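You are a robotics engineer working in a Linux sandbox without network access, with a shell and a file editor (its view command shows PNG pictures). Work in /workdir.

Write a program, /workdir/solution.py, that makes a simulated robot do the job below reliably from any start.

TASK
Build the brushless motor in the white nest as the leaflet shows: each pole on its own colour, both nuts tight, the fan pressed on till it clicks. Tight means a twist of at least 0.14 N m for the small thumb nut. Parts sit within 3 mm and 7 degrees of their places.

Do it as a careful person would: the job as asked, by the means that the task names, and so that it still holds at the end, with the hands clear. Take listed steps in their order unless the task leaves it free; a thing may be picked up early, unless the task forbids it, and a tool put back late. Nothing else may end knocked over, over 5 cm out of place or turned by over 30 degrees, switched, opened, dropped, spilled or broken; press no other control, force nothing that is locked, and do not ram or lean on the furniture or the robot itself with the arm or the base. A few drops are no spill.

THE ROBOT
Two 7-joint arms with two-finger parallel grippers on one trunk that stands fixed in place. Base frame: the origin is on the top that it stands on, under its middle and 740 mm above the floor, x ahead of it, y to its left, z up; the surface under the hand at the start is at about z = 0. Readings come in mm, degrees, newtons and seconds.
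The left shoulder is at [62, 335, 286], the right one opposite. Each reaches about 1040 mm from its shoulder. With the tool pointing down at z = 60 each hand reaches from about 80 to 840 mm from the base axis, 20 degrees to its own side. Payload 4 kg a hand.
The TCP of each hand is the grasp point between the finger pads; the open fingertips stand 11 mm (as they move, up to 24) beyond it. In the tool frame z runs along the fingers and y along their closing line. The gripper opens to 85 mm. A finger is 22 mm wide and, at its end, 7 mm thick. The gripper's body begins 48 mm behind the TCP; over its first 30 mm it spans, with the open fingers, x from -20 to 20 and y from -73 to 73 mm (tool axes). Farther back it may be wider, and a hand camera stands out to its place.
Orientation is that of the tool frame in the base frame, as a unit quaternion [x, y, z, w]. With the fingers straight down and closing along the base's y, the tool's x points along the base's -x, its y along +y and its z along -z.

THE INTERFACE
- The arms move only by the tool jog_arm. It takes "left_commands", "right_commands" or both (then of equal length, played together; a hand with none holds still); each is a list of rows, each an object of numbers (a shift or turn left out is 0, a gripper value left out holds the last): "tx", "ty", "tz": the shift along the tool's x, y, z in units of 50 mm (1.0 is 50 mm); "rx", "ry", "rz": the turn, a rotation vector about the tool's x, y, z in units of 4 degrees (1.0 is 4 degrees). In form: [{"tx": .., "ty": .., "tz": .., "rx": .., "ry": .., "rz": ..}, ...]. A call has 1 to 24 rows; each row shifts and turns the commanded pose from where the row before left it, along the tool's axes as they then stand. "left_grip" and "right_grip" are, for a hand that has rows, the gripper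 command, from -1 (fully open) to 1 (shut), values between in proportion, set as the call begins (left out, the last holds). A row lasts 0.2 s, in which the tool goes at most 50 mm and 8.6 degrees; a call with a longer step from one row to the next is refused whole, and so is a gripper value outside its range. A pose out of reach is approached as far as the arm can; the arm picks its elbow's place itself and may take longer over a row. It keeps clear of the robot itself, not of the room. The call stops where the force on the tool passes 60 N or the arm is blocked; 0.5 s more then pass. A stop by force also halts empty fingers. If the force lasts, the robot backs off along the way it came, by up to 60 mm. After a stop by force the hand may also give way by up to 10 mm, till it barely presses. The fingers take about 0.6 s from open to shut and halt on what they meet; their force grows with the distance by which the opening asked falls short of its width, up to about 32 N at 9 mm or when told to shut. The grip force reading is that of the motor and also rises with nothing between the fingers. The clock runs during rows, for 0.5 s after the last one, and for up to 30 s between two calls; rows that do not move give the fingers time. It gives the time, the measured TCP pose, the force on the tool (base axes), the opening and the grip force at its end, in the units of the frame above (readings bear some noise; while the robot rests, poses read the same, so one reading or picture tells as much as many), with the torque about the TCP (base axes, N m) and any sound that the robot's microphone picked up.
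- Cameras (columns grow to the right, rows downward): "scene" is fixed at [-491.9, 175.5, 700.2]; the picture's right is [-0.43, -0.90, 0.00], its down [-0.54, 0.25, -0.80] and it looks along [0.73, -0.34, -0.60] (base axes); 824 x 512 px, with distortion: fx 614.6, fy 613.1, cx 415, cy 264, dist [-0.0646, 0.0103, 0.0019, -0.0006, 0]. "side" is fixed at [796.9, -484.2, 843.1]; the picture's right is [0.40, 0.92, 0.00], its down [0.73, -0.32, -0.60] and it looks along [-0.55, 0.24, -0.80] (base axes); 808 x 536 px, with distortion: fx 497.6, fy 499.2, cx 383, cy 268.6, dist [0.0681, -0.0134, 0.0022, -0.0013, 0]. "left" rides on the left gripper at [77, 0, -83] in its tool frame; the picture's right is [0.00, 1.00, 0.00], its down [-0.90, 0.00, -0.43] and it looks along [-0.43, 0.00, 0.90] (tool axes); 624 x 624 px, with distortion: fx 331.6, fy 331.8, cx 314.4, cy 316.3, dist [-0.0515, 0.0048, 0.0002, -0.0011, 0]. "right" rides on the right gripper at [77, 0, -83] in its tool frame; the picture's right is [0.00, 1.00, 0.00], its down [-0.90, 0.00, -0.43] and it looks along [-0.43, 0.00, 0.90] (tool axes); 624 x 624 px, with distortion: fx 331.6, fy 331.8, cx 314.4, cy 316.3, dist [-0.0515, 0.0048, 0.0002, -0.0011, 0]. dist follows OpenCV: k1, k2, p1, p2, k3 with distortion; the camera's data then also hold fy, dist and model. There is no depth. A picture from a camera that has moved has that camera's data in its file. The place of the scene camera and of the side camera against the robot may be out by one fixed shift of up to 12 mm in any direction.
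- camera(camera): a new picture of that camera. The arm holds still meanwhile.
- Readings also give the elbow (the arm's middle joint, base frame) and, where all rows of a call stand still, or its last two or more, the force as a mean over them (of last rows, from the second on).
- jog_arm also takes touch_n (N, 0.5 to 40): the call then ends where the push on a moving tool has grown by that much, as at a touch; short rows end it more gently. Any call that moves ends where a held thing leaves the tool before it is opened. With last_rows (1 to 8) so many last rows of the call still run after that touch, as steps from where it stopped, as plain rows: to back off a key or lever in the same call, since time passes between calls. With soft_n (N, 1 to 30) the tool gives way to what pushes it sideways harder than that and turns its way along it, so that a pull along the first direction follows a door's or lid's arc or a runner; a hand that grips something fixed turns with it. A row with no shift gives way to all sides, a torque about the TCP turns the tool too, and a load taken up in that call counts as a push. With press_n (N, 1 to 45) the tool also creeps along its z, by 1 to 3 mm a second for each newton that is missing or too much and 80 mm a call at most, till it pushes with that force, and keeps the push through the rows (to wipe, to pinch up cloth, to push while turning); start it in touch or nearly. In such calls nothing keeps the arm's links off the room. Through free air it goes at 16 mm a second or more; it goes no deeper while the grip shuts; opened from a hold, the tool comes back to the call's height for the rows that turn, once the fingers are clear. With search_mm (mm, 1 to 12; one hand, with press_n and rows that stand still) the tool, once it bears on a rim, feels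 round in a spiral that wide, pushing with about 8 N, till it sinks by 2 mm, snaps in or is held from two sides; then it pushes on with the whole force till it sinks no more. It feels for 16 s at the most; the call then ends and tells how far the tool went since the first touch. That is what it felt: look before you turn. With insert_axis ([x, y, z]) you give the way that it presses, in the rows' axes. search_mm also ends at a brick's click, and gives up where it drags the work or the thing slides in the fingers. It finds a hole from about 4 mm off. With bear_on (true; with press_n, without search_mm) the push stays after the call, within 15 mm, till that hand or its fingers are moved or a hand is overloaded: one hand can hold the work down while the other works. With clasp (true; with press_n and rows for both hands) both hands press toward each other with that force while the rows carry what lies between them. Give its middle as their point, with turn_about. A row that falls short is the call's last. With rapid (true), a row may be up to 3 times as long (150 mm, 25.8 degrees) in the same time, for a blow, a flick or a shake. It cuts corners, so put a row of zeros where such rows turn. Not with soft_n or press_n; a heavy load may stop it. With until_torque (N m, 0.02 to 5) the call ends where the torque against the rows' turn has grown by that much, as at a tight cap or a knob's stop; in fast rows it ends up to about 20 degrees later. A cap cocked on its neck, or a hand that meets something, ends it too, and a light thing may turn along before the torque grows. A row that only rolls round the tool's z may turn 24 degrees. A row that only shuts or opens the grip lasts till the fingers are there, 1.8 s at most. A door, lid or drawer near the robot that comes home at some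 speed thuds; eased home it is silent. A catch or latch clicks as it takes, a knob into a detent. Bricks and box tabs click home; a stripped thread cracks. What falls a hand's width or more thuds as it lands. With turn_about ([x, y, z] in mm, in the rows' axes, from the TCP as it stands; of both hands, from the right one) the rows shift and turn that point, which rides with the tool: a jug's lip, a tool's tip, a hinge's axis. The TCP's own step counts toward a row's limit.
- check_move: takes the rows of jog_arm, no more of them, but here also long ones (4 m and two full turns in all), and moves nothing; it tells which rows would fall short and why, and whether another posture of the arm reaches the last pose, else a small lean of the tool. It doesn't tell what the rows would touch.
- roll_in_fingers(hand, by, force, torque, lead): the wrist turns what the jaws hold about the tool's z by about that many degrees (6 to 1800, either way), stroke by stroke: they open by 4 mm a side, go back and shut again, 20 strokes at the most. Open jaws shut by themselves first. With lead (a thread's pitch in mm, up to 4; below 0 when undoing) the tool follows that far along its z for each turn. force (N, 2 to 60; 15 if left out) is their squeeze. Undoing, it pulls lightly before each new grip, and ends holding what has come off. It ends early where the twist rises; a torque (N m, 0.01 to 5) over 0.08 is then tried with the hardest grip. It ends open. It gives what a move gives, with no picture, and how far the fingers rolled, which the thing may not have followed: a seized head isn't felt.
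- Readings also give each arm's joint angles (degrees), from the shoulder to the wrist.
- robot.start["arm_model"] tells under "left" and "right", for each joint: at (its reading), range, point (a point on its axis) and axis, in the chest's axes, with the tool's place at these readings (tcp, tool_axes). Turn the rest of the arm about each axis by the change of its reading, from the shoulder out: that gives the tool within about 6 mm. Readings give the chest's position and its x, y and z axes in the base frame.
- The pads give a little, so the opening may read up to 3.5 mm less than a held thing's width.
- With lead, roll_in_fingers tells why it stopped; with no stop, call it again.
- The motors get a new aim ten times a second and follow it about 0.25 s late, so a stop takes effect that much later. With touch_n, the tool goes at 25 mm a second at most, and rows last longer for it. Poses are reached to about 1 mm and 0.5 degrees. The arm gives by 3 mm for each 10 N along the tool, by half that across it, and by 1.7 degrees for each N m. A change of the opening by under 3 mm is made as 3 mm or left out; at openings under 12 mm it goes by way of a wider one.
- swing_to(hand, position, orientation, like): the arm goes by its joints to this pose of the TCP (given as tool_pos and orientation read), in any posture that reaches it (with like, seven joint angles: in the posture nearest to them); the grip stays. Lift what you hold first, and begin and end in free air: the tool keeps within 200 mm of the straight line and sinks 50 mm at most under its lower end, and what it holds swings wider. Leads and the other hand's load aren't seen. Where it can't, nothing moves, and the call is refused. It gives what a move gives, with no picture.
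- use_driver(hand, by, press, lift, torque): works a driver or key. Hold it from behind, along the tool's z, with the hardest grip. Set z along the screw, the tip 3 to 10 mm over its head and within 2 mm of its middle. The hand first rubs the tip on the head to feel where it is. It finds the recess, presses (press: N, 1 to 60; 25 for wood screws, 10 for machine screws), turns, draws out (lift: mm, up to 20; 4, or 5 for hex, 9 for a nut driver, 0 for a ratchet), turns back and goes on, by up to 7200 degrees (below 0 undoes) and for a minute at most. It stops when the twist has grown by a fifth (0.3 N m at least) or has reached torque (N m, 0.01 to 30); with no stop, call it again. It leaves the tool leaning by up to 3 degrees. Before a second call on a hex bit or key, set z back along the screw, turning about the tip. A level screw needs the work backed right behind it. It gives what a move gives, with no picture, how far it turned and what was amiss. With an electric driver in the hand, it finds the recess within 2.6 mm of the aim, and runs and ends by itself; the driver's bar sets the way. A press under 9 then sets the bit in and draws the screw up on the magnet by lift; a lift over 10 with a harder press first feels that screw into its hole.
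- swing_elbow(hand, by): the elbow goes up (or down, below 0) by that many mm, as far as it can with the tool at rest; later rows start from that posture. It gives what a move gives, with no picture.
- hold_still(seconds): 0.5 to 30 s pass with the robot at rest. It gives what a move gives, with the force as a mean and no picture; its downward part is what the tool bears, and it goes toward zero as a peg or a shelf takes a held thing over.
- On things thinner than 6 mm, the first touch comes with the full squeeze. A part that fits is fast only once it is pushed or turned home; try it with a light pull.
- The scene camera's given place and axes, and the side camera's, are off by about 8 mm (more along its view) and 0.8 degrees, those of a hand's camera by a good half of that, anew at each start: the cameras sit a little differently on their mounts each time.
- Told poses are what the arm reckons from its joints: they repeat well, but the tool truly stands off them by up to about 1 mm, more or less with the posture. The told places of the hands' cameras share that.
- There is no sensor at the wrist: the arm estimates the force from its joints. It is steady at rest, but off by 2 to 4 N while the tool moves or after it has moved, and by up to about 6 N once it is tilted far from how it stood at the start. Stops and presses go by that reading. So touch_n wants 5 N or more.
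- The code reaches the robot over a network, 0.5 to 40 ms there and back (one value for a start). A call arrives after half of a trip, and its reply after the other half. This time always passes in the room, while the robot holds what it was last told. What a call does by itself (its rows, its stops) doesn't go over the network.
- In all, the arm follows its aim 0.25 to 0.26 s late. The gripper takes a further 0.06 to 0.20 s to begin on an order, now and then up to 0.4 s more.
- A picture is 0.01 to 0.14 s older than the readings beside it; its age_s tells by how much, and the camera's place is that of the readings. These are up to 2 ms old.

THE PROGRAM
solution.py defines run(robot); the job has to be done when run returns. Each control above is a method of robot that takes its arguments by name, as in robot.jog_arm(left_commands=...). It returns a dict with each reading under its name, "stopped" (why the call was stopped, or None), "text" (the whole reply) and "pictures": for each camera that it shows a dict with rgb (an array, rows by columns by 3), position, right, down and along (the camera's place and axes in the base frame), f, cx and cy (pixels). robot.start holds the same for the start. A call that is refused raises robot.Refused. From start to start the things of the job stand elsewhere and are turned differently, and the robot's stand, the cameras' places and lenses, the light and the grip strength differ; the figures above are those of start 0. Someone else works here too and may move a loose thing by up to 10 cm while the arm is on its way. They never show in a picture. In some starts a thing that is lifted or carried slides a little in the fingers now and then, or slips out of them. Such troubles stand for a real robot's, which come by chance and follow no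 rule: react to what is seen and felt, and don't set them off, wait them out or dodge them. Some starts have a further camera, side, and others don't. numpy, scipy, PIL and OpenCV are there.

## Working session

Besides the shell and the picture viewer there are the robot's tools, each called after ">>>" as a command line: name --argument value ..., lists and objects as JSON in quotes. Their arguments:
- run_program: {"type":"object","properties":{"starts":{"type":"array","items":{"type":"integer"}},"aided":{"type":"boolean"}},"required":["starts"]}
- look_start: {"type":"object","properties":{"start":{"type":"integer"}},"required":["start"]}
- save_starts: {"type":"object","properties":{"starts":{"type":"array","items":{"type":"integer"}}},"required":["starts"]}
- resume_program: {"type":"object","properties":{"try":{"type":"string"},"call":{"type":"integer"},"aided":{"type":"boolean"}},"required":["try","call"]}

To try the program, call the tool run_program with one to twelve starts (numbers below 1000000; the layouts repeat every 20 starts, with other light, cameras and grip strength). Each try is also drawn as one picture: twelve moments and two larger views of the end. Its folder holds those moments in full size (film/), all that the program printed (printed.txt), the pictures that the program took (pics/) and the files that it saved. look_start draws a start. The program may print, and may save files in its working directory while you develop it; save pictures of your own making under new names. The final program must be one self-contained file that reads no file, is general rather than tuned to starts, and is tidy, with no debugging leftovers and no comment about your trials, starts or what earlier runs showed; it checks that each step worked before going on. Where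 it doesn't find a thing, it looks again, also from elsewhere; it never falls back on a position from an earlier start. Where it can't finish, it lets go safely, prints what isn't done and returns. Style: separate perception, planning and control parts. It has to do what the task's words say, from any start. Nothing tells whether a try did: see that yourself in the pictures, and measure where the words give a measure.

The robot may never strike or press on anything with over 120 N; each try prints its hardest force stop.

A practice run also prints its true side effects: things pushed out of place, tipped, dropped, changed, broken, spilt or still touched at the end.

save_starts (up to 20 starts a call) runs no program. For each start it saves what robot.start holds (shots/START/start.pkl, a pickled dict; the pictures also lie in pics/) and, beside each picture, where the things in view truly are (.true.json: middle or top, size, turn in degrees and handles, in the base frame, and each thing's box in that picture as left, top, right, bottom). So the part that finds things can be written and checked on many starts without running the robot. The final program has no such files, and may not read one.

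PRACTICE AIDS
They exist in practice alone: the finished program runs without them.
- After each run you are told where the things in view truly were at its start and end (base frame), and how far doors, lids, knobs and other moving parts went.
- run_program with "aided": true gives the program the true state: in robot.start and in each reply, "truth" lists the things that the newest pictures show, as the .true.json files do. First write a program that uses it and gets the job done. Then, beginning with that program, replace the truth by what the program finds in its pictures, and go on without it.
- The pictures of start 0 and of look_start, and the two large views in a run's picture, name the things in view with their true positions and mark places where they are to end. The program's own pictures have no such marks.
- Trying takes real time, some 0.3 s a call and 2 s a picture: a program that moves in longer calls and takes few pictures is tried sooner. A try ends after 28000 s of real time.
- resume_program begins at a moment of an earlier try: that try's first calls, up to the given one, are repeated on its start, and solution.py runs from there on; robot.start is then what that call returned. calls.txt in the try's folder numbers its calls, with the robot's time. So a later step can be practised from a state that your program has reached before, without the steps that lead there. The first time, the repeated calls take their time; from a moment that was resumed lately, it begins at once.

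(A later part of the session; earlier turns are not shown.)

```bash
cd /workdir && cat src/d_plan.py
```

```text
# ======================================================================================
# Planning: postures, clear ways, grips and free places
# ======================================================================================

class Kinematics:
    """One arm's joints, from the model that the robot tells at the start."""

    def __init__(self, start, side):
        model = start["arm_model"][side]
        chest = Pose(start["chest position"], squared_up(np.array(start["chest axes"]).T))
        self.sign = 1 if side == "left" else -1
        self.at = np.array(model["at"])
        self.limits = np.array(model["range"]) + vec(4, 4, 4, 10, 4, 4, 8)[:, None] * (1, -1)
        self.limits[3, 1] += 6
        self.points = chest @ model["point"]
        self.axes = np.array(model["axis"]) @ chest.R.T
        self.axes /= norm(self.axes)[:, None]
        self.tool = chest @ Pose(model["tcp"], squared_up(np.array(model["tool_axes"]).T))
        self.shoulder = vec(*self.points[0, :2], self.points[1, 2])
        self.lengths = norm(np.diff([*self.points[1::2], self.tool.p], axis=0))

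    def forward(self, joints):
        """The tool pose, and a point on each joint's axis with that axis."""
        link, points, axes = Pose(), [], []
        for point, axis, turn in zip(self.points, self.axes, joints - self.at):
            points.append(link @ point)
            axes.append(link.R @ axis)
            link = link @ Pose().turned(rot(*(axis * turn)), point)
        return link @ self.tool, np.array(points), np.array(axes)

    def posture(self, tool):
        """Joint angles with the elbow on top and off all limits, or None where there are none."""
        upper, fore, hand = self.lengths
        wrist = tool.p - hand * tool.R[:, 2] - self.shoulder
        span = norm(wrist)
        if not upper - fore < span < upper + fore:
            return None
        lift = np.arccos((upper ** 2 + span ** 2 - fore ** 2) / (2 * upper * span))
        bend = np.arccos((span ** 2 - upper ** 2 - fore ** 2) / (2 * upper * fore))
        joints = np.degrees(vec(-self.sign * np.arctan2(wrist[1], wrist[0]), np.arccos(wrist[2] / span) - lift,
                                0, bend, 0, 0, 0))
        straight, _, axes = self.forward(joints)
        lean = np.cross(straight.R[:, 2], tool.R[:, 2])
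        joints[4] = wrap(np.degrees(np.arctan2(lean @ np.cross(axes[4], axes[5]), lean @ axes[5])), 180)
        straight, _, axes = self.forward(joints)
        joints[5] = np.degrees(np.arctan2(lean @ axes[5], straight.R[:, 2] @ tool.R[:, 2]))
        bent, _, axes = self.forward(joints)
        joints[6] = rotvec(tool.R @ bent.R.T) @ axes[6]
        return self.posture_near(tool, joints, vec(1, 1, 0.05, 1, 1, 1, 1))

    def posture_near(self, tool, joints, mobility=np.ones(7)):
        """The posture for a pose that the arm comes to from the given one."""
        for _ in range(15):
            now, points, axes = self.forward(joints)
            error = np.r_[tool.p - now.p, 300 * np.radians(rotvec(tool.R @ now.R.T))]
            if norm(error) < 1:
                joints = wrap(joints)
                return joints if np.all((self.limits[:, 0] < joints) & (joints < self.limits[:, 1])) else None
            slope = np.r_[np.cross(axes, now.p - points).T, 300 * axes.T] * mobility
            change = mobility * np.degrees(slope.T @ np.linalg.solve(slope @ slope.T + 25 * np.eye(6), error))
            joints = joints + change * min(1, 25 / np.abs(change).max())
        return None

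    def strain(self, joints):
        """A cost for postures near the limits, where the arm moves less truly."""
        return max(0, joints[3] - 132) + 0.3 * max(0, 35 - joints[3]) + 0.3 * max(0, abs(joints[6]) - 150)


HAND_BODY = np.concatenate([
    loft((-48, -20, 20, -30, 30), (-70, -32, 32, -42, 42), (-100, -38, 38, -42, 42), step=10),
    loft((-83, 58, 98, -16, 16), (-116, 38, 98, -16, 16), step=10),
    loft((-135, 30, 80, -48, 48), (-172, 30, 80, -48, 48), step=12),
    *(circle(46, z, n=20) for z in range(-110, -300, -15))])
ARM_RADIUS = 52.0


@functools.cache
def hand_shape(opening):
    """Points on the fingers and on the rest of the hand, in the tool frame."""
    tip, half = fingertip(opening), opening / 2
    pad = loft((tip, -6, 6, half, half + 7), (tip - 1.5, -9.6, 9.6, half, half + 7),
               (tip - 5, -11, 11, half, half + 7), (tip - 38, -11, 11, half, half + 7), step=6)
    bone = loft((tip - 6, -7.5, 7.5, half + 7, half + 13.5), (tip - 38, -7.5, 7.5, half + 7, half + 13.5))
    wide = 68 + opening / 11
    links = loft((tip - 39, -16, 16, half + 2, half + 33), (tip - 52, -20, 20, half, half + 40),
                 (-62, -20, 20, 10, wide), (-90, -20, 20, 10, wide - 8))
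    finger = np.r_[pad, bone]
    return np.r_[finger, finger * (1, -1, 1)], np.r_[links, links * (1, -1, 1), HAND_BODY]


class Sweeper:
    """Tells how near an arm, its hand and the load in it come to the obstacles."""

    def __init__(self, arm, obstacles, opening, load=np.zeros((0, 3))):
        self.arm, self.obstacles = arm, obstacles
        self.shape = np.concatenate([*hand_shape(round(opening)), load])
        self.centres = np.array([b.pose @ (0, 0, (b.z0 + b.z1) / 2) for b in obstacles])
        self.sizes = np.array([np.hypot(norm(b.half) + b.radius, (b.z1 - b.z0) / 2) for b in obstacles])

    def gap(self, points, radius=0.0):
        """The least distance of balls round these points from the obstacles, up to 60 mm."""
        outside = np.maximum(np.maximum(points.min(0) - self.centres, self.centres - points.max(0)), 0)
        near = np.nonzero(norm(outside) - self.sizes - radius < 60)[0]
        return min([60.0, *(self.obstacles[k].distance(points).min() - radius for k in near)])

    def at_pose(self, tool):
        return self.gap(tool @ self.shape)

    def at_posture(self, joints):
        tool, points, _ = self.arm.forward(joints)
        links = np.r_[np.linspace(points[2], points[3], 5), np.linspace(points[3], points[5], 9)]
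        hand = tool @ self.shape
        return min(self.gap(hand), self.gap(links, ARM_RADIUS), hand[:, 2].min())

    def along_line(self, start, end):
        count = int(norm(end.p - start.p) / 12) + 2
        return min(self.at_pose(Pose(p, start.R)) for p in np.linspace(start.p, end.p, count))

    def swing_is_clear(self, start, end):
        """Whether a move by the joints keeps its distance, as far as its ends let it."""
        margin = np.clip(min(self.at_posture(start), self.at_posture(end)) - 4, 6, 24)
        count = int(np.max(np.abs(end - start) * (1, 1, 1, 0.7, 0.4, 0.5, 0.2)) / 2.5) + 2
        shares = sorted(np.linspace(0, 1, count), key=lambda share: abs(share - 0.5))
        return all(self.at_posture(start + share * (end - start)) >= margin for share in shares)


def swing_time(start, end):
    return 1.5 + np.abs(end - start).max() / 20


def split_swing(arm, start, goal, end):
    """Cuts a swing into legs so nearly straight that the robot takes them by the joints alone."""
    for count in itertools.count(1):
        postures = np.linspace(start, end, 2 * count + 1)
        poses = [arm.forward(joints)[0] for joints in postures]
        places = np.array([pose.p for pose in poses])
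        bulges = places[1::2] - (places[:-2:2] + places[2::2]) / 2
        if norm(bulges).max() < 120 and bulges[:, 2].min() > -25:
            return [*zip(poses[2:-1:2], postures[2:-1:2]), (goal, end)]


def plan_way(sweeper, here, joints, goal):
    """The quickest clear way to a pose, as legs (pose, posture); straight legs have no posture."""
    arm = sweeper.arm
    last = arm.posture(goal)
    if last is None or sweeper.at_pose(goal) < 1.5:
        return None

    def stops_over(pose, solve):
        margin = min(sweeper.at_pose(pose) - 1, 6)
        for rise in (30, 60, 100, 150, 220):
            posture = solve(pose.raised(rise))
            if posture is None or sweeper.along_line(pose, pose.raised(rise)) < margin:
                return
            yield pose.raised(rise), posture, 1 + rise / 100

    starts = [(here, joints, 0.0), *stops_over(here, lambda pose: arm.posture_near(pose, joints))]
    ends = [(goal, last, 0.0), *stops_over(goal, arm.posture)]
    vias = []
    for pose, radius, z in itertools.product((here, goal), (170, 260, 400), (260, 380)):
        azimuth = bearing_of(pose.p - arm.shoulder)
        via = pointing_down(arm.shoulder + radius * heading(azimuth), pose.yaw).at_height(z)
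        posture = arm.posture(via)
        if z >= min(here.p[2], goal.p[2]) and posture is not None and sweeper.at_posture(posture) > 24:
            vias.append((via, posture, None))
    stops = starts + vias + ends
    queue = [(stop[2], (k,)) for k, stop in enumerate(starts)]
    heapq.heapify(queue)
    reached = set()
    while queue:
        time, way = heapq.heappop(queue)
        posture = stops[way[-1]][1]
        if way[-1] in reached or (len(way) > 1 and not sweeper.swing_is_clear(stops[way[-2]][1], posture)):
            continue
        reached.add(way[-1])
        if way[-1] >= len(starts) + len(vias):
            legs = [(stops[way[0]][0], None)] * (way[0] > 0) + [stops[k][:2] for k in way[1:]]
            return legs + [(goal, None)] * (legs[-1][0] is not goal)
        for k in range(len(starts), len(stops)):
            heapq.heappush(queue, (time + swing_time(posture, stops[k][1]) + (stops[k][2] or 0), (*way, k)))
    return None


PAD_DEPTH = 6.0             # from a fingertip to the point of the pad that a pinch names
PITCHES = (0, 10, -10, 20, -20, 30, -30, 40, 50, 60)


class Grip:
    """One way to take a thing: a pinch, the side the camera is on, and the tool's pitch.

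    The fingers open by `spare` more than the pinch and keep `lift` above the thing's floor.
    """

    def __init__(self, pinch, side, pitch, spare=16.0, lift=1.0):
        self.pinch, self.side, self.pitch, self.lift = pinch, side, pitch, lift
        self.opening = min(pinch.width + spare, 85)

    def tool(self, thing):
        yaw = bearing_of(thing.pose.R @ self.pinch.axis) + 90 * self.side + self.pinch.skew
        tool = pointing_down(thing.pose @ self.pinch.centre, yaw, self.pitch)
        tool = tool @ Pose((0, 0, PAD_DEPTH - fingertip(self.pinch.width)))
        lowest = (tool @ hand_shape(round(self.pinch.width))[0])[:, 2].min()
        return tool.raised(max(0, thing.bottom + self.lift - lowest))

    def approach(self, thing):
        """The pose from which the hand looks at the thing and then goes straight to it."""
        tool = self.tool(thing)
        return tool @ Pose((0, 0, (tool.inv @ thing.points)[:, 2].min() - fingertip(self.opening) - 35))

    def held(self, thing, tool):
        """The thing in the frame of a tool that has closed on it."""
        pose = tool.inv @ thing.pose
        centre, axis = pose @ self.pinch.centre, pose.R @ self.pinch.axis
        lean = np.cross(axis * np.sign(axis[1]), (0, 1, 0))
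        lean *= np.degrees(np.arcsin(norm(lean))) / max(norm(lean), 1e-9)
        return Thing(thing.kind, pose.turned(rot(*lean), centre).shifted(-centre * (0, 1, 0)))

    def tighter(self, thing):
        """The same grip for a cramped place."""
        if self.pinch.skew:
            return
        yield Grip(self.pinch, self.side, self.pitch, 7)
        if 8 < (thing.pose @ self.pinch.centre)[2] - thing.bottom < 11.6:
            yield Grip(self.pinch, self.side, self.pitch, 7, 5.6)


def grips_on(thing, pinches, pitches):
    """The grips whose fingers close about level."""
    return [Grip(pinch, side, pitch) for pinch in pinches for side in (1, -1) for pitch in pitches
            if abs((thing.pose.R @ pinch.axis)[2]) < 0.62]


def rate_grip(scene, arm, thing, grip):
    """(how awkward it is, the posture for it, the grip as the place allows it); or None."""
    tool, approach = grip.tool(thing), grip.approach(thing)
    postures = list(itertools.takewhile(lambda posture: posture is not None,
                                        map(arm.posture, (tool, approach, tool.raised(30)))))
    if len(postures) < 3 or np.ptp(postures, axis=0)[6] > 40:
        return None
    obstacles = scene.obstacles(arm, without=[thing])
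    for penalty, grip in enumerate((grip, *grip.tighter(thing))):
        tool = grip.tool(thing)
        fingers, body = (tool @ points for points in hand_shape(round(grip.opening)))
        sweeper = Sweeper(arm, obstacles, grip.opening)
        if min(distance_to(thing.blocks, body).min(), body[:, 2].min() - 2) < 3 or sweeper.at_pose(tool) < 1.5:
            continue
        gap = min(sweeper.along_line(tool, approach), sweeper.at_posture(postures[1]),
                  Sweeper(arm, obstacles, grip.pinch.width).along_line(tool, tool.raised(30)))
        if gap >= 1.5:
            sight = sweeper.gap(np.linspace(approach @ CAMERA_PLACE, thing.middle, 25)[:-3])
            unknown = np.mean((fingers[:, 2] < 10) & ~grid_at(scene.bare, fingers))
            return (sum(map(arm.strain, postures[:2])) + abs(grip.pitch) / 5 + 2 * max(0, 10 - gap) + 6 * penalty + abs(grip.pinch.skew) / 2
                    + 0.7 * max(0, 12 - sight) + 40 * unknown), postures[1], grip
    return None


class Seat:
    """Where a part ends, in the nest's frame.

    Coming down, it may first touch `entry` above that, and it must come to within `play` of it.
    """

    def __init__(self, kind, p, entry, play=2.8, yaw=0.0):
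        self.kind, self.pose, self.entry, self.play = kind, upright(p, yaw), entry, play

    def poses(self, nest):
        return [nest @ self.pose @ upright((0, 0, 0), yaw) for yaw in range(0, 360, self.kind.period)]


def pole_seat(colour, angle, between):
    """Between two neighbours, on which the fingertips land, a pole slides down the last bit by itself."""
    entry, play = (36, 13) if between else (6, 3.4)
    return Seat(POLES[colour], POLE_RADIUS * heading(angle) + 40 * UP, entry, play, angle)


# The leaflet's steps; the seats within one step may be filled in any order.
STEPS = [[Seat(FRONT_FLANGE, (0, 0, NEST_TOP), 6)],
         [pole_seat("yellow", 90, False), pole_seat("red", 210, False), pole_seat("blue", 330, False)],
         [pole_seat("red", 30, True), pole_seat("blue", 150, True), pole_seat("yellow", 270, True)],
         [Seat(ROTOR, (0, 0, 14), 62)], [Seat(RING, (0, 0, 72), 42)], [Seat(HOUSING, (0, 0, 40), 44)],
         [Seat(BEARING, (0, 0, 86.5), 27.5, 22)], [Seat(REAR_FLANGE, (0, 0, 89), 25)],
         [Seat(NUT, (STUD_X, 0, 98), 7, 5.6), Seat(NUT, (-STUD_X, 0, 98), 7, 5.6)], [Seat(FAN, (0, 0, 104), 10, 5)]]


def hover_pose(scene, held, pose):
    """The tool pose from which a held part goes straight down to `pose`."""
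    points = pose @ held.kind.points
    top = max([0.0, *(block.points[:, 2].max() for block in scene.obstacles()
                      if block.z1 < 150 and block.distance((points * (1, 1, 0) + block.points[-1] * UP)).min() < 25)])
    return (pose @ held.pose.inv).raised(max(top - points[:, 2].min(), 0) + 15)


def put_cost(scene, arm, held, pose, opening):
    """How awkward it is to bring a held part to a pose, with the posture above it; or None."""
    tool, hover = pose @ held.pose.inv, hover_pose(scene, held, pose)
    postures = [arm.posture(tool), arm.posture(hover)]
    if any(posture is None for posture in postures) or abs(postures[0][6] - postures[1][6]) > 40:
        return None
    sweeper = Sweeper(arm, scene.obstacles(arm, without=scene.built if held.kind in (*POLES.values(), BEARING) else ()), opening)
    gap = min(sweeper.along_line(tool, hover), sweeper.at_posture(postures[1]))
    if gap < 0.5:
        return None
    return sum(map(arm.strain, postures)) + 2 * max(0, 6 - gap), postures[1]


class Plan:
    """One carry: a hand takes a thing by a grip and brings it to a pose, in its seat or at a stop on the way."""

    def __init__(self, cost, hand, thing, grip, pose, seat=None):
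        self.cost, self.hand, self.thing, self.grip, self.pose, self.seat = cost, hand, thing, grip, pose, seat


def cheapest(plans):
    return min(plans, key=lambda plan: plan.cost, default=None)


def rated_grips(scene, hand, thing, grips):
    """(cost, posture, grip, the thing as held) for the grips that can be done, cheapest first."""
    rated = []
    for cost, posture, grip in filter(None, (rate_grip(scene, hand.arm, thing, grip) for grip in grips)):
        rated.append((cost + swing_time(hand.joints, posture) / 3, posture, grip, grip.held(thing, grip.tool(thing))))
    return sorted(rated, key=lambda item: item[0])


def plans_to_seat(scene, hand, thing, seat):
    """The ways to bring a part to its seat in one carry."""
    if not thing.stands and thing.kind is not ROTOR:
        return
    ends = {}
    for cost, posture, grip, held in rated_grips(scene, hand, thing, grips_on(thing, thing.kind.holds, (0,) if thing.stands else PITCHES)):
        for pose in seat.poses(scene.nest):
            tool = pose @ held.pose.inv
            key = tuple(np.round(tool.R, 1).ravel())
            if key not in ends:
                ends[key] = put_cost(scene, hand.arm, held, pose, grip.pinch.width + 6)
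            if ends[key] is not None:
                yield Plan(cost + ends[key][0] + swing_time(posture, ends[key][1]) / 1.5, hand, thing, grip, pose, seat)


def free_places(scene, arm, thing, count=5):
    """A few places on the bare mat with room round them, in easy reach and near the thing."""
    room = CELL * ndimage.distance_transform_edt(ndimage.binary_closing(scene.bare))
    places = grid_places()[::10, ::10].reshape(-1, 3)
    room = np.minimum(grid_at(room, places), distance_to(scene.obstacles(arm, without=[thing]), places + 5 * UP))
    room -= norm(thing.points - thing.middle).max()
    reach = norm(places[:, :2] - arm.shoulder[:2])
    costs = (norm(places - thing.middle) + norm(places - scene.nest.p)) / 60 + np.maximum(70 - room, 0) / 4
    costs[(room < 22) | (reach < 290) | (reach > 640)] = np.inf
    for _ in range(count):
        k = costs.argmin()
        if np.isfinite(costs[k]):
            yield places[k], costs[k]
            costs[norm(places - places[k]) < 70] = np.inf


def plans_to_stop(scene, hand, thing, stance):
    """The ways to set a part down on a free place in a stance, in a rough order of their cost."""
    def can_end(grip):
        tool = stance @ grip.held(thing, grip.tool(thing)).pose.inv
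        return tool.R[2, 2] < -0.3 and abs(tool.R[2, 1]) < 0.62 and (tool @ hand_shape(round(grip.opening))[1])[:, 2].min() > 8

    rated = rated_grips(scene, hand, thing, filter(can_end, grips_on(thing, thing.kind.pinches, PITCHES)))[:4]
    stops = itertools.product(rated, free_places(scene, hand.arm, thing))
    for (cost, posture, grip, held), (place, place_cost) in sorted(stops, key=lambda stop: stop[0][0] + stop[1][1]):
        plans = []
        for yaw in range(0, 360, 30):
            pose = upright(place, yaw) @ stance
            end = put_cost(scene.with_moved(thing, None), hand.arm, held, pose, grip.opening)
            if end is not None:
                plans.append(Plan(cost + place_cost + end[0] + swing_time(posture, end[1]) / 1.5, hand, thing, grip, pose))
        yield from sorted(plans, key=lambda plan: plan.cost)[:5]


def plan_aside(scene, hand):
    """A pose on a free place at which a hand can set down what it holds, or None."""
    thing = Thing(hand.load.kind, hand.pose @ hand.load.pose)
    stance = min(thing.kind.stances, key=lambda stance: norm(stance.R[2] - thing.pose.R[2]))
    ends = []
    for (place, cost), yaw in itertools.product(free_places(scene, hand.arm, thing), range(0, 360, 30)):
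        end = put_cost(scene, hand.arm, hand.load, upright(place, yaw) @ stance, hand.opening + 12)
        if end is not None:
            ends.append((cost + end[0] + swing_time(hand.joints, end[1]), upright(place, yaw) @ stance))
    return min(ends, key=lambda end: end[0])[1] if ends else None


def plans_by_stops(scene, hands, thing, seat, stops):
    """The first carries of the ways that bring a part to its seat with so many stops."""
    for hand in hands:
        if stops == 0:
            yield from plans_to_seat(scene, hand, thing, seat)
            continue
        as_it_lies = thing.kind.resting(thing.pose.R)
        stance = thing.kind.stances[0] if stops == 1 and thing.kind is not ROTOR else as_it_lies
        found = 0
        for plan in itertools.islice(plans_to_stop(scene, hand, thing, stance), 15):
            later = scene.with_moved(thing, plan.pose)
            rest = cheapest(itertools.islice(plans_by_stops(later, hands, later.loose[-1], seat, stops - 1), 3 if stops > 1 else 999))
            if rest is not None:
                plan.cost += rest.cost
                yield plan
                found += 1
                if found == 3:
                    break


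def plan_carry(scene, hands, busy, seats):
    """The next carry towards filling one of these seats; a change of hands costs a little."""
    for stops in range(3):
        plans = [plan for seat in seats for thing in scene.loose if thing.kind is seat.kind
                 for plan in plans_by_stops(scene, hands, thing, seat, stops)]
        if plans:
            return min(plans, key=lambda plan: plan.cost + 8 * (plan.hand is not busy))
    return None
```

```bash
cd /workdir && cat src/c_models.py src/c_search.py
```

```text
# ======================================================================================
# Perception: what the parts look like. Each has its origin in the middle of its foot.
# ======================================================================================

NEST_TOP = 32.0
STUD_X = 36.0
POLE_RADIUS = 19.0          # from the motor's axis to the middle of a pole
PAINTS = {"red": RED, "yellow": YELLOW, "blue": BLUE}
ON_ITS_SIDE = rot(y=90)


class Pinch:
    """Where on a part the fingers may close: the pads' middle, their line and the width.

    Fingers that come turned by `skew` turn the part into line as they close.
    """

    def __init__(self, centre, axis, width, skew=0.0):
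        self.centre, self.axis, self.width, self.skew = vec(*centre), axis, width, skew


def all_round(z, width, x=0.0):
    return [Pinch((x, 0, z), heading(angle), width) for angle in range(0, 180, 15)]


class Kind:
    """A kind of thing: the outlines that it shows, its rough shape, and where to grip it.

    It is fitted by one of its `holds`; `others` serve to move it about. It looks the same
    when turned by `period`. Besides upright, it may come to rest as in `lying`.
    """

    def __init__(self, name, model, blocks, holds=(), others=(), count=1, period=15, lying=()):
        self.name, self.model, self.blocks, self.count, self.period = name, model, blocks, count, period
        self.holds, self.pinches = holds, [*holds, *others]
        self.points = np.concatenate([block.points for block in blocks])
        self.height = self.points[:, 2].max()
        self.stances = [self.resting(R) for R in (np.eye(3), *lying)]

    def resting(self, R):
        """The pose in which it rests on the level 0, turned by R, with its middle over the origin."""
        return Pose(R @ UP * (-self.height / 2, -self.height / 2, 0) - (self.points @ R.T)[:, 2].min() * UP, R)


class Thing:
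    """A thing of some kind at some pose."""

    def __init__(self, kind, pose):
        self.kind, self.pose = kind, pose

    @property
    def blocks(self):
        return [block.at(self.pose) for block in self.kind.blocks]

    @property
    def points(self):
        return self.pose @ self.kind.points

    @property
    def solids(self):
        return [block.points for block in self.blocks]

    @property
    def middle(self):
        return self.pose @ (0, 0, self.kind.height / 2)

    @property
    def bottom(self):
        return self.points[:, 2].min()

    @property
    def stands(self):
        return self.pose.tilt < 6

    def overlaps(self, other):
        """Whether the two would take up the same place on the bench."""
        hulls = [cv2.convexHull(thing.points[:, :2].astype(np.float32)) for thing in (self, other)]
        return cv2.intersectConvexConvex(*hulls)[0] > 0.25 * min(map(cv2.contourArea, hulls))


def near_side(points, eye):
    return np.sum(points * (eye - points) * (1, 1, 0), 1) > 0


def nest_kind():
    outlines, blocks = [], []
    section = ((0, 0), (5.9, 0), (5.9, 6), (2, 6), (0, 4.1))
    for x, y in itertools.product((1, -1), repeat=2):
        pose = upright((28.5 * x, 14.6 * y, NEST_TOP), bearing_of(heading(54.3) * (x, y, 0)))
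        outlines.append(Outline(pose @ [(out, end, z) for out, z in section for end in (-7.95, 7.95)], DARK))
        blocks.append(Block(0, 0, 6, 3, (3, 8), pose, BLACK))
    return Kind("nest", outlines, [*blocks, Block(47, 0, NEST_TOP, paint=GREY), Block(0, 0, 9, half=(59, 52), paint=GREY)],
                period=180)


def diamond(z0, z1):
    return np.r_[cylinder(28, z0, z1), cylinder(7, z0, z1, STUD_X), cylinder(7, z0, z1, -STUD_X)]


def diamond_blocks(height):
    return [Block(radius, 0, height, half=(half, 0), paint=GREY) for radius, half in ((28, 0), (18, 18), (7, STUD_X))]


def front_flange_kind():
    floor, rim = 8.2, 14.0

    def in_pocket(points, _):
        return np.abs(wrap(np.degrees(np.arctan2(points[:, 1], points[:, 0])), 60)) > 9

    def mid_rib(points, _):
        return np.abs(norm(points[:, :2]) - 18) < 3.2

    posts = [Block(radius, z0, z1, x) for x in (STUD_X, -STUD_X) for radius, z0, z1 in ((5, 8, 57), (3, 57, 73))]
    hiders = [post.points for post in posts]
    outlines = [Outline(cylinder(12.8, floor, rim - 1), dull, in_pocket, hiders),
                Outline(circle(23.4, floor), vivid, lambda *seen: in_pocket(*seen) & ~near_side(*seen), hiders),
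                Outline(circle(23.7, rim), vivid, lambda *seen: in_pocket(*seen) & near_side(*seen), hiders)]
    for angle in range(0, 360, 60):
        rib = np.r_[box(12, 24, -1.0, 1.0, floor, rim - 1), box(12, 24, -0.4, 0.4, rim, rim)]
        outlines.append(Outline(rib @ rot(z=angle).T, dull, mid_rib, hiders))
    blocks = [Block(24, 8, 10, paint=RED | YELLOW | BLUE), Block(13, 8, rim), *diamond_blocks(8), *posts]
    return Kind("front flange", outlines, blocks, [Pinch((0, 0, 7.2), heading(90), 56)],
                all_round(48, 9.5, STUD_X) + all_round(48, 9.5, -STUD_X), period=180)


def wedge(inner, outer, gap, z0, z1):
    """A piece of a pole, which fills a sixth of a ring; its x runs outwards."""
    end = np.radians(30) - np.arcsin(gap / outer)
    half = inner * np.tan(np.radians(30)) - gap / np.cos(np.radians(30))
    arc = [(outer * np.cos(a), outer * np.sin(a)) for a in np.linspace(-end, end, 9)]
    return prism(arc + [(inner, half), (inner, -half)], z0, z1) - (POLE_RADIUS, 0, 0)


def pole_kind(colour):
    cap = wedge(13, 24.8, 0.35, 32, 36)
    foot = np.r_[wedge(13.5, 23.3, 1.4, 0, 6), wedge(13, 24.8, 0.35, 6, 7.6)]
    outlines = [Outline(cap, HUES[colour], lambda points, eye: near_side(points, eye) | (eye[2] > 32)),
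                Outline(foot, HUES[colour], lambda points, eye: (near_side(points, eye) | (eye[2] < 7)) & (eye[2] < 2 * norm(eye[:2])))]
    blocks = [Block(4, z0, z1, half=(2, 8), paint=paint)
              for z0, z1, paint in ((32, 36, PAINTS[colour]), (0, 7, PAINTS[colour]), (7, 32, GREY | BLACK | COPPER))]
    others = [*(Pinch((0, 0, 22), heading(0), 12, skew) for skew in (0, 20, -20)),
              *(Pinch((2.6, 0, z), heading(90), 24) for z in (22, 15)),
              *(Pinch((x, 0, 18), UP, 36) for x in (2.5, -2.5))]
    return Kind(colour + " pole", outlines, blocks, [Pinch((0, 0, 32), heading(0), 12)], others,
                count=2, period=360, lying=[ON_ITS_SIDE @ rot(z=roll) for roll in (0, 180, 120, -120)])


def tab_turn(view, pose):
    """By how much the twelve copper tabs of the connection ring are turned against its pose."""
    angles = np.arange(0, 360, 1.5)
    pixels = view.project(pose @ np.array([[r * heading(a) + 11 * UP for a in angles] for r in (18, 19.5, 21)]))
    light = LIGHT(view.colours(pixels)).mean(0)
    board = ndimage.median_filter(light, 21, mode="wrap")
    marks = np.minimum(np.abs(light - board), 25) * mask_at(view.clear, pixels).all(0)
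    return np.degrees(np.angle(marks @ np.exp(12j * np.radians(angles)))) / 12


BRASS = tone(1, 0, -0.3)
NEST = nest_kind()
FRONT_FLANGE = front_flange_kind()
POLES = {colour: pole_kind(colour) for colour in PAINTS}
ROTOR = Kind("rotor", [Outline(cylinder(11.4, 32, 55.5), DARK)],
             [Block(11.5, 28, 56, paint=BLACK), Block(4.5, 0, 69), Block(3, 69, 100)], all_round(84, 6))
RING = Kind("connection ring", [Outline(cylinder(24, 3, 10.6), WARM), Outline(circle(7, 10.8), DARK)],
            [Block(24, 3, 11, paint=COPPER), Block(7, 0, 11.5)], all_round(10, 48), period=30)
HOUSING = Kind("housing", [Outline(cylinder(28, 0, 47.6), DARK)], [Block(28, 0, 48, paint=BLACK)], all_round(36, 56))
BEARING = Kind("bearing", [Outline(circle(9.2, 7), DARK), Outline(circle(5.4, 7), LIGHT)],
               [Block(11, 0, 7, paint=GREY | BLACK)], all_round(7.2, 22))
REAR_FLANGE = Kind("rear flange", [Outline(diamond(9, 9), PALE), Outline(circle(4.35, 9), DARK),
                                   *(Outline(circle(2.9, 9, x), DARK) for x in (STUD_X, -STUD_X))],
                   diamond_blocks(9), [Pinch((0, 0, 7.5), heading(90), 56)],
                   [Pinch((0, 0, 7.5), heading(90 + angle), 56) for angle in (-25, 25)], period=180)
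NUT = Kind("thumb nut", [Outline(circle(9.5, 13), BRASS), Outline(circle(2.8, 13), DARK)],
           [Block(10, 3, 13, paint=YELLOW), Block(3, 0, 13.5)], all_round(9.5, 20), count=2)
FAN = Kind("fan", [Outline(cylinder(21.9, 0, 2), PALE, near_side)], [Block(22, 0, 8, paint=GREY), Block(21, 8, 15)], all_round(7.2, 44))
KINDS = [FRONT_FLANGE, *POLES.values(), ROTOR, RING, HOUSING, BEARING, REAR_FLANGE, NUT, FAN]

STAND_TOP = 6.0
STAND = Kind("stand", [Outline(box(-25, 25, -25, 25, 0, STAND_TOP), PALE), Outline(cylinder(11.4, 38, 61.5), DARK)],
             [Block(0, 0, STAND_TOP, half=(25, 25), paint=GREY), Block(14, 0, 34)], period=90)
TRAY = Kind("tray", [Outline(box(-82.5, 82.5, -54.5, 54.5, 0, 4), PALE)], [Block(0, 0, 4, half=(82.5, 54.5), paint=GREY)], period=180)
SLOPE = Pose(R=rot(y=-60))
LEAFLET = Kind("leaflet", [Outline(SLOPE @ box(0, 306, -210, 210, 0, 0), PALE)], [Block(0, -120, 0, 153, (153, 210), SLOPE)])
MAST_BLOCKS = [Block(46, 0, 46, -7), Block(36, 46, 92, -3), Block(8, 90, 117, -28, (73, 15)), Block(33, 88, 123, -78),
               Block(20, 0, 700, pose=Pose((0, 0, 100), rot(y=-14.5)))]


# ======================================================================================
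# Perception: finding things on the bench
# ======================================================================================

CELL, LEVEL = 2.0, 4.0      # the grid over the bench: the width of a cell, the step in height
CORNER, GRID = vec(-330, -760), (21, 560, 760)


def cell_places(cells):
    return np.c_[CORNER + CELL * np.asarray(cells), np.zeros(len(cells))]


def grid_at(grid, points):
    return mask_at(grid.T, (points[..., :2] - CORNER) / CELL)


@functools.cache
def grid_places():
    return cell_places(np.argwhere(np.ones(GRID[1:]))).reshape(*GRID[1:], 3)


class Evidence:
    """The colours that some views show at each point of the grid."""

    def __init__(self, views, hiders):
        self.volumes = [self.cast(view, hiders) for view in views]
        self.seen = self.count(255)
        self.shares = {}

    @staticmethod
    def cast(view, hiders):
        paints = view.paints * (view.clear & ~view.covered_by(hiders, 2))
        to_camera = view.camera.inv
        near = norm(grid_places() - view.camera.p * (1, 1, 0)) < 1.4 * view.camera.p[2]
        levels = []
        for level in range(GRID[0]):
            plane = np.c_[CELL * to_camera.R[:, 1::-1], to_camera @ (*CORNER, level * LEVEL)]
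            maps = cv2.initUndistortRectifyMap(view.lens, view.dist, np.linalg.inv(plane), np.eye(3), GRID[:0:-1], cv2.CV_32FC1)
            levels.append(cv2.remap(paints, *maps, cv2.INTER_NEAREST) * near)
        return np.array(levels)

    def count(self, paint):
        return sum((volume & paint > 0).view(np.uint8) for volume in self.volumes)

    def share(self, paint):
        """For each point, the share of the views that show one of these colours there."""
        if paint not in self.shares:
            self.shares[paint] = ((self.count(paint) + np.float32(0.1)) / (self.seen + np.float32(0.25))).astype(np.float16)
        return self.shares[paint]


@functools.cache
def patches_of(kind, stance):
    """How a thing looks from above: (paint, whether it shows or is absent, points), surest point first."""
    thing = Thing(kind, stance)
    reach = norm(thing.points[:, :2]).max() + 8
    points = np.moveaxis(np.mgrid[-reach:reach:1.5, -reach:reach:1.5, 0.5:thing.points[:, 2].max():1], 0, -1)
    tops = np.array([np.max((block.distance(points) < 0) * (points[..., 2] + 0.5), -1) for block in thing.blocks])
    outside, nearest = ndimage.distance_transform_edt(tops.max(0) == 0, 1.5, return_indices=True)
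    paints = np.array([block.paint for block in thing.blocks])[tops.argmax(0)][tuple(nearest)]
    points = np.dstack([points[:, :, 0, :2], tops.max(0)[tuple(nearest)]])
    patches = []
    for paint in dict.fromkeys(block.paint for block in thing.blocks if block.paint):
        depth = ndimage.distance_transform_edt((paints == paint) & (outside == 0), 1.5)
        around = (paints == paint) & (3.5 < outside) & (outside < 7)
        for shows, area in ((True, depth > np.clip(depth.max() - 0.1, 0, 2)), (False, around)):
            order = np.argsort(-depth[area], kind="stable")
            if len(order) > 3:
                patches.append((paint, shows, points[area][order[::len(order) // 40 + 1]]))
    return patches


def match_colours(evidence, kind, stance, allowed, floor):
    """The few places where the colours best fit a thing in this stance, as (score, pose)."""
    patches = patches_of(kind, stance)
    period = kind.period if stance is kind.stances[0] else 360
    reach = norm(Thing(kind, stance).points[:, :2]).max()
    yaws = np.arange(0, period, np.degrees(3.5 / reach))
    offsets = [np.round(np.array([points @ rot(z=yaw).T for yaw in yaws]) / (CELL, CELL, LEVEL)).astype(int)
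               for _, _, points in patches]
    first = offsets[0][:, 0]
    levels = np.minimum(floor + first[0, 2], GRID[0] - 1)
    anchors = np.argwhere(allowed & (np.take_along_axis(evidence.share(patches[0][0]), levels[None], 0)[0] > 0.4))
    cells = (anchors[:, None] - first[:, :2]).reshape(-1, 2)
    turns, scores = np.tile(np.arange(len(yaws)), len(anchors)), np.ones(len(cells))
    for (paint, shows, _), offset in zip(patches, offsets):
        dx, dy, dz = np.moveaxis(offset, -1, 0).astype(np.int32)
        places = np.ravel_multi_index((floor[tuple(cells.T)], *cells.T), GRID)
        share = evidence.share(paint).take(places[:, None] + ((dz * GRID[1] + dx) * GRID[2] + dy)[turns], mode="clip")
        share = share.mean(1, np.float32) if shows else 1 - share.mean(1, np.float32)
        cells, turns, scores = (values[share > 0.35] for values in (cells, turns, scores * share ** (2 / len(patches))))
    found = []
    while len(cells) and len(found) < kind.count + 3:
        k = scores.argmax()
        found.append((float(scores[k]), upright(cell_places(cells[[k]])[0], yaws[turns[k]]) @ stance))
        apart = CELL * norm(cells - cells[k]) > reach
        cells, turns, scores = cells[apart], turns[apart], scores[apart]
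    return found


def look_alikes(thing):
    """The poses in which a thing has about the same rough shape as in its present one."""
    kind, axis = thing.kind, thing.pose.R[:, 2]
    place = thing.middle * (1, 1, 0) + thing.bottom * UP
    if abs(axis[2]) > 0.7:
        return [upright(place, thing.pose.yaw + turn) @ stance for stance in kind.stances if abs(stance.R[2, 2]) > 0.7
                for turn in range(0, max(kind.period, 180), 180)]
    return [upright(place, bearing_of(axis) + turn) @ stance for stance in kind.stances if abs(stance.R[2, 2]) < 0.7
            for turn in (0, 180)]


def fit_thing(thing, views, hiders, reaches, rise):
    """The best fit among a thing's look-alikes; `rise` tells how far its height may be off."""
    middle = (0, 0, thing.kind.height / 2)
    views = [view for view in views if mask_at(view.clear, view.project(thing.points)).any()]
    fits = [fit_pose(thing.kind.model, pose, views, (6, 6, rise, 0, 0, 15), reaches, middle, hiders=hiders)
            for pose in look_alikes(thing) if views]
    return max(fits, key=lambda fit: fit.score, default=Fit(thing.pose, 0.0, 0.0))


def find_fixture(kind, views, evidence):
    """The (score, pose) of a thing that is fixed on the mat."""
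    anywhere = np.pad(np.ones(np.subtract(GRID[1:], 120), bool), 60)
    found = [(0.0, None)]
    for score, pose in match_colours(evidence, kind, kind.stances[0], anywhere, np.zeros(GRID[1:], int)):
        fit = fit_pose(kind.model, pose, views, reaches=(4, 3, 2, 2))
        found.append((score * fit.score, fit.pose))
    return max(found, key=lambda item: item[0])


def find_leaflet(views, evidence, nest):
    """The leaflet's pose, from the long edge that the big pale patch on the mat turns to the nest."""
    covered = (evidence.count(GREEN)[0] == 0) & (evidence.count(GREY)[0] > 0) | (evidence.seen[0] == 0)
    covered = cv2.morphologyEx(covered.astype(np.uint8), cv2.MORPH_CLOSE, disc(4))
    covered = cv2.morphologyEx(covered, cv2.MORPH_OPEN, disc(34))
    fits = []
    for contour in cv2.findContours(covered, cv2.RETR_LIST, cv2.CHAIN_APPROX_SIMPLE)[0]:
        corners = cell_places(cv2.approxPolyDP(contour, 8, True)[:, 0, ::-1])
        for a, b in zip(corners, np.roll(corners, 1, 0)):
            across = np.cross(b - a, UP)
            if 250 < norm(across) < 450 and norm((a + b) / 2 - nest.p) < 450:
                pose = upright((a + b) / 2, bearing_of(across * np.sign(across @ (a - nest.p))))
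                fits.append(fit_pose(LEAFLET.model, pose, views, (20, 30, 0, 0, 0, 5), (20, 12, 8, 6), step=5))
    return max(fits, key=lambda fit: fit.score).pose if fits else None


class Scene:
    """What is known of the bench."""

    def __init__(self, shoulders):
        self.shoulders = shoulders
        self.nest = self.leaflet = self.tray = self.stand = self.bare = None
        self.loose, self.built = [], []

    def fixtures(self):
        placed = ((NEST, self.nest), (LEAFLET, self.leaflet), (TRAY, self.tray), (STAND, self.stand))
        return [Thing(kind, pose) for kind, pose in placed if pose is not None]

    def obstacles(self, arm=None, without=()):
        blocks = list(MAST_BLOCKS)
        for shoulder in self.shoulders:
            own = arm is None or norm(shoulder - arm.shoulder) < 1
            blocks.append(Block(58, 0, 340 if own else 780, pose=Pose(shoulder * (1, 1, 0))))
        if self.bare is None and self.nest is not None:
            blocks += [Block(40, 0, 106, pose=self.nest.shifted(115 * heading(angle))) for angle in range(0, 360, 30)]
        things = self.fixtures() + self.loose + self.built
        return blocks + [block for thing in things if thing not in without for block in thing.blocks]

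    def with_moved(self, thing, pose):
        """The scene as it would be with a loose thing at another pose, or without it."""
        scene = copy.copy(self)
        scene.loose = [other for other in self.loose if other is not thing] + [Thing(thing.kind, pose)] * (pose is not None)
        return scene

    def hiders(self):
        """The solids that are known to hide parts of the bench."""
        columns = [Block(50, 0, 340, pose=Pose(shoulder * (1, 1, 0))) for shoulder in self.shoulders]
        things = [thing for thing in self.fixtures() if thing.kind is LEAFLET] + self.built
        return [block.points for block in MAST_BLOCKS + columns] + [solid for thing in things for solid in thing.solids]

    def floor(self, points):
        """The height of the mat, the tray or the nest under these points."""
        ground = points * (1, 1, 0) + UP
        return np.max([block.z1 * (block.distance(ground) < 0) for thing in self.fixtures() if thing.kind in (NEST, TRAY)
                       for block in thing.blocks], 0)

    def on_floor(self, thing):
        return Thing(thing.kind, thing.pose.raised(self.floor(thing.middle) - thing.bottom))

    def in_front(self, thing, view):
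        """The solids of other things that may hide a part of this one in a view."""
        rays = np.linspace(thing.points[::3], view.camera.p, 60)[2:].reshape(-1, 3)
        others = [other for other in self.fixtures() + self.loose + self.built if other is not thing]
        return [block.points for other in others for block in other.blocks if block.distance(rays).min() < -0.5]

    def nest_in(self, view, guess, load):
        """The nest's pose as a view from above it shows it, past the load and what is built."""
        hiders = [solid for thing in (load, *self.built) for solid in thing.solids]
        fit = fit_pose(NEST.model, guess, [view], (3, 3, 0.3, 0, 0, 1), hiders=hiders)
        return fit.pose if fit.score > 0.6 and fit.length > 60 else guess

    def find_nest_and_leaflet(self, views, keep_nest=False):
        """Finds these two; the views need not agree well with each other."""
        self.leaflet = None
        hiders = self.hiders()
        if not keep_nest:
            score, nest = max((find_fixture(NEST, [view], Evidence([view], hiders)) for view in views), key=lambda item: item[0])
            self.nest = nest if score > 0.3 else None
        if self.nest is not None:
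            self.leaflet = find_leaflet(views, Evidence(views, hiders), self.nest)

    def find_parts(self, views):
        """Finds the bare mat and the parts that are not yet built in; tells which kinds are missing."""
        hiders = self.hiders()
        evidence = Evidence(views, hiders)
        if self.bare is None or self.stand is None:
            self.tray, self.stand = (pose if score > 0.2 else None for score, pose in
                                     (find_fixture(kind, views, evidence) for kind in (TRAY, STAND)))
        bare = evidence.count(GREEN)[0] > 0
        floor = np.round(self.floor(grid_places()) / LEVEL).astype(int)
        bulky = cv2.morphologyEx((~bare & (floor == 0)).view(np.uint8), cv2.MORPH_OPEN, disc(32))
        regions = ndimage.label(np.pad(bulky[40:-40, 40:-40] == 0, 40))[0]
        bench = regions == np.bincount(regions[regions > 0]).argmax()
        self.bare = bare & bench
        missing = {kind: kind.count - sum(thing.kind is kind for thing in self.built) for kind in KINDS}
        guesses = [(0.8, Thing(ROTOR, self.stand.raised(STAND_TOP)))] if self.stand and missing[ROTOR] else []
        for kind in filter(missing.get, KINDS):
            for stance in kind.stances[kind is ROTOR:2]:
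                guesses += [(score, self.on_floor(Thing(kind, pose)))
                            for score, pose in match_colours(evidence, kind, stance, bench, floor) if score > 0.3]
        found = []
        for score, thing in guesses:
            fit = fit_thing(thing, views, hiders, (5, 3, 2, 2), 0.3)
            found.append((score * fit.score, Thing(thing.kind, fit.pose)))
        self.loose = []
        for score, thing in sorted(found, key=lambda item: (item[1].kind is not FRONT_FLANGE, -item[0])):
            if score > 0.2 and missing[thing.kind] and not any(thing.overlaps(other) for other in self.loose):
                missing[thing.kind] -= 1
                self.loose.append(thing)
        return list(filter(missing.get, KINDS))
```

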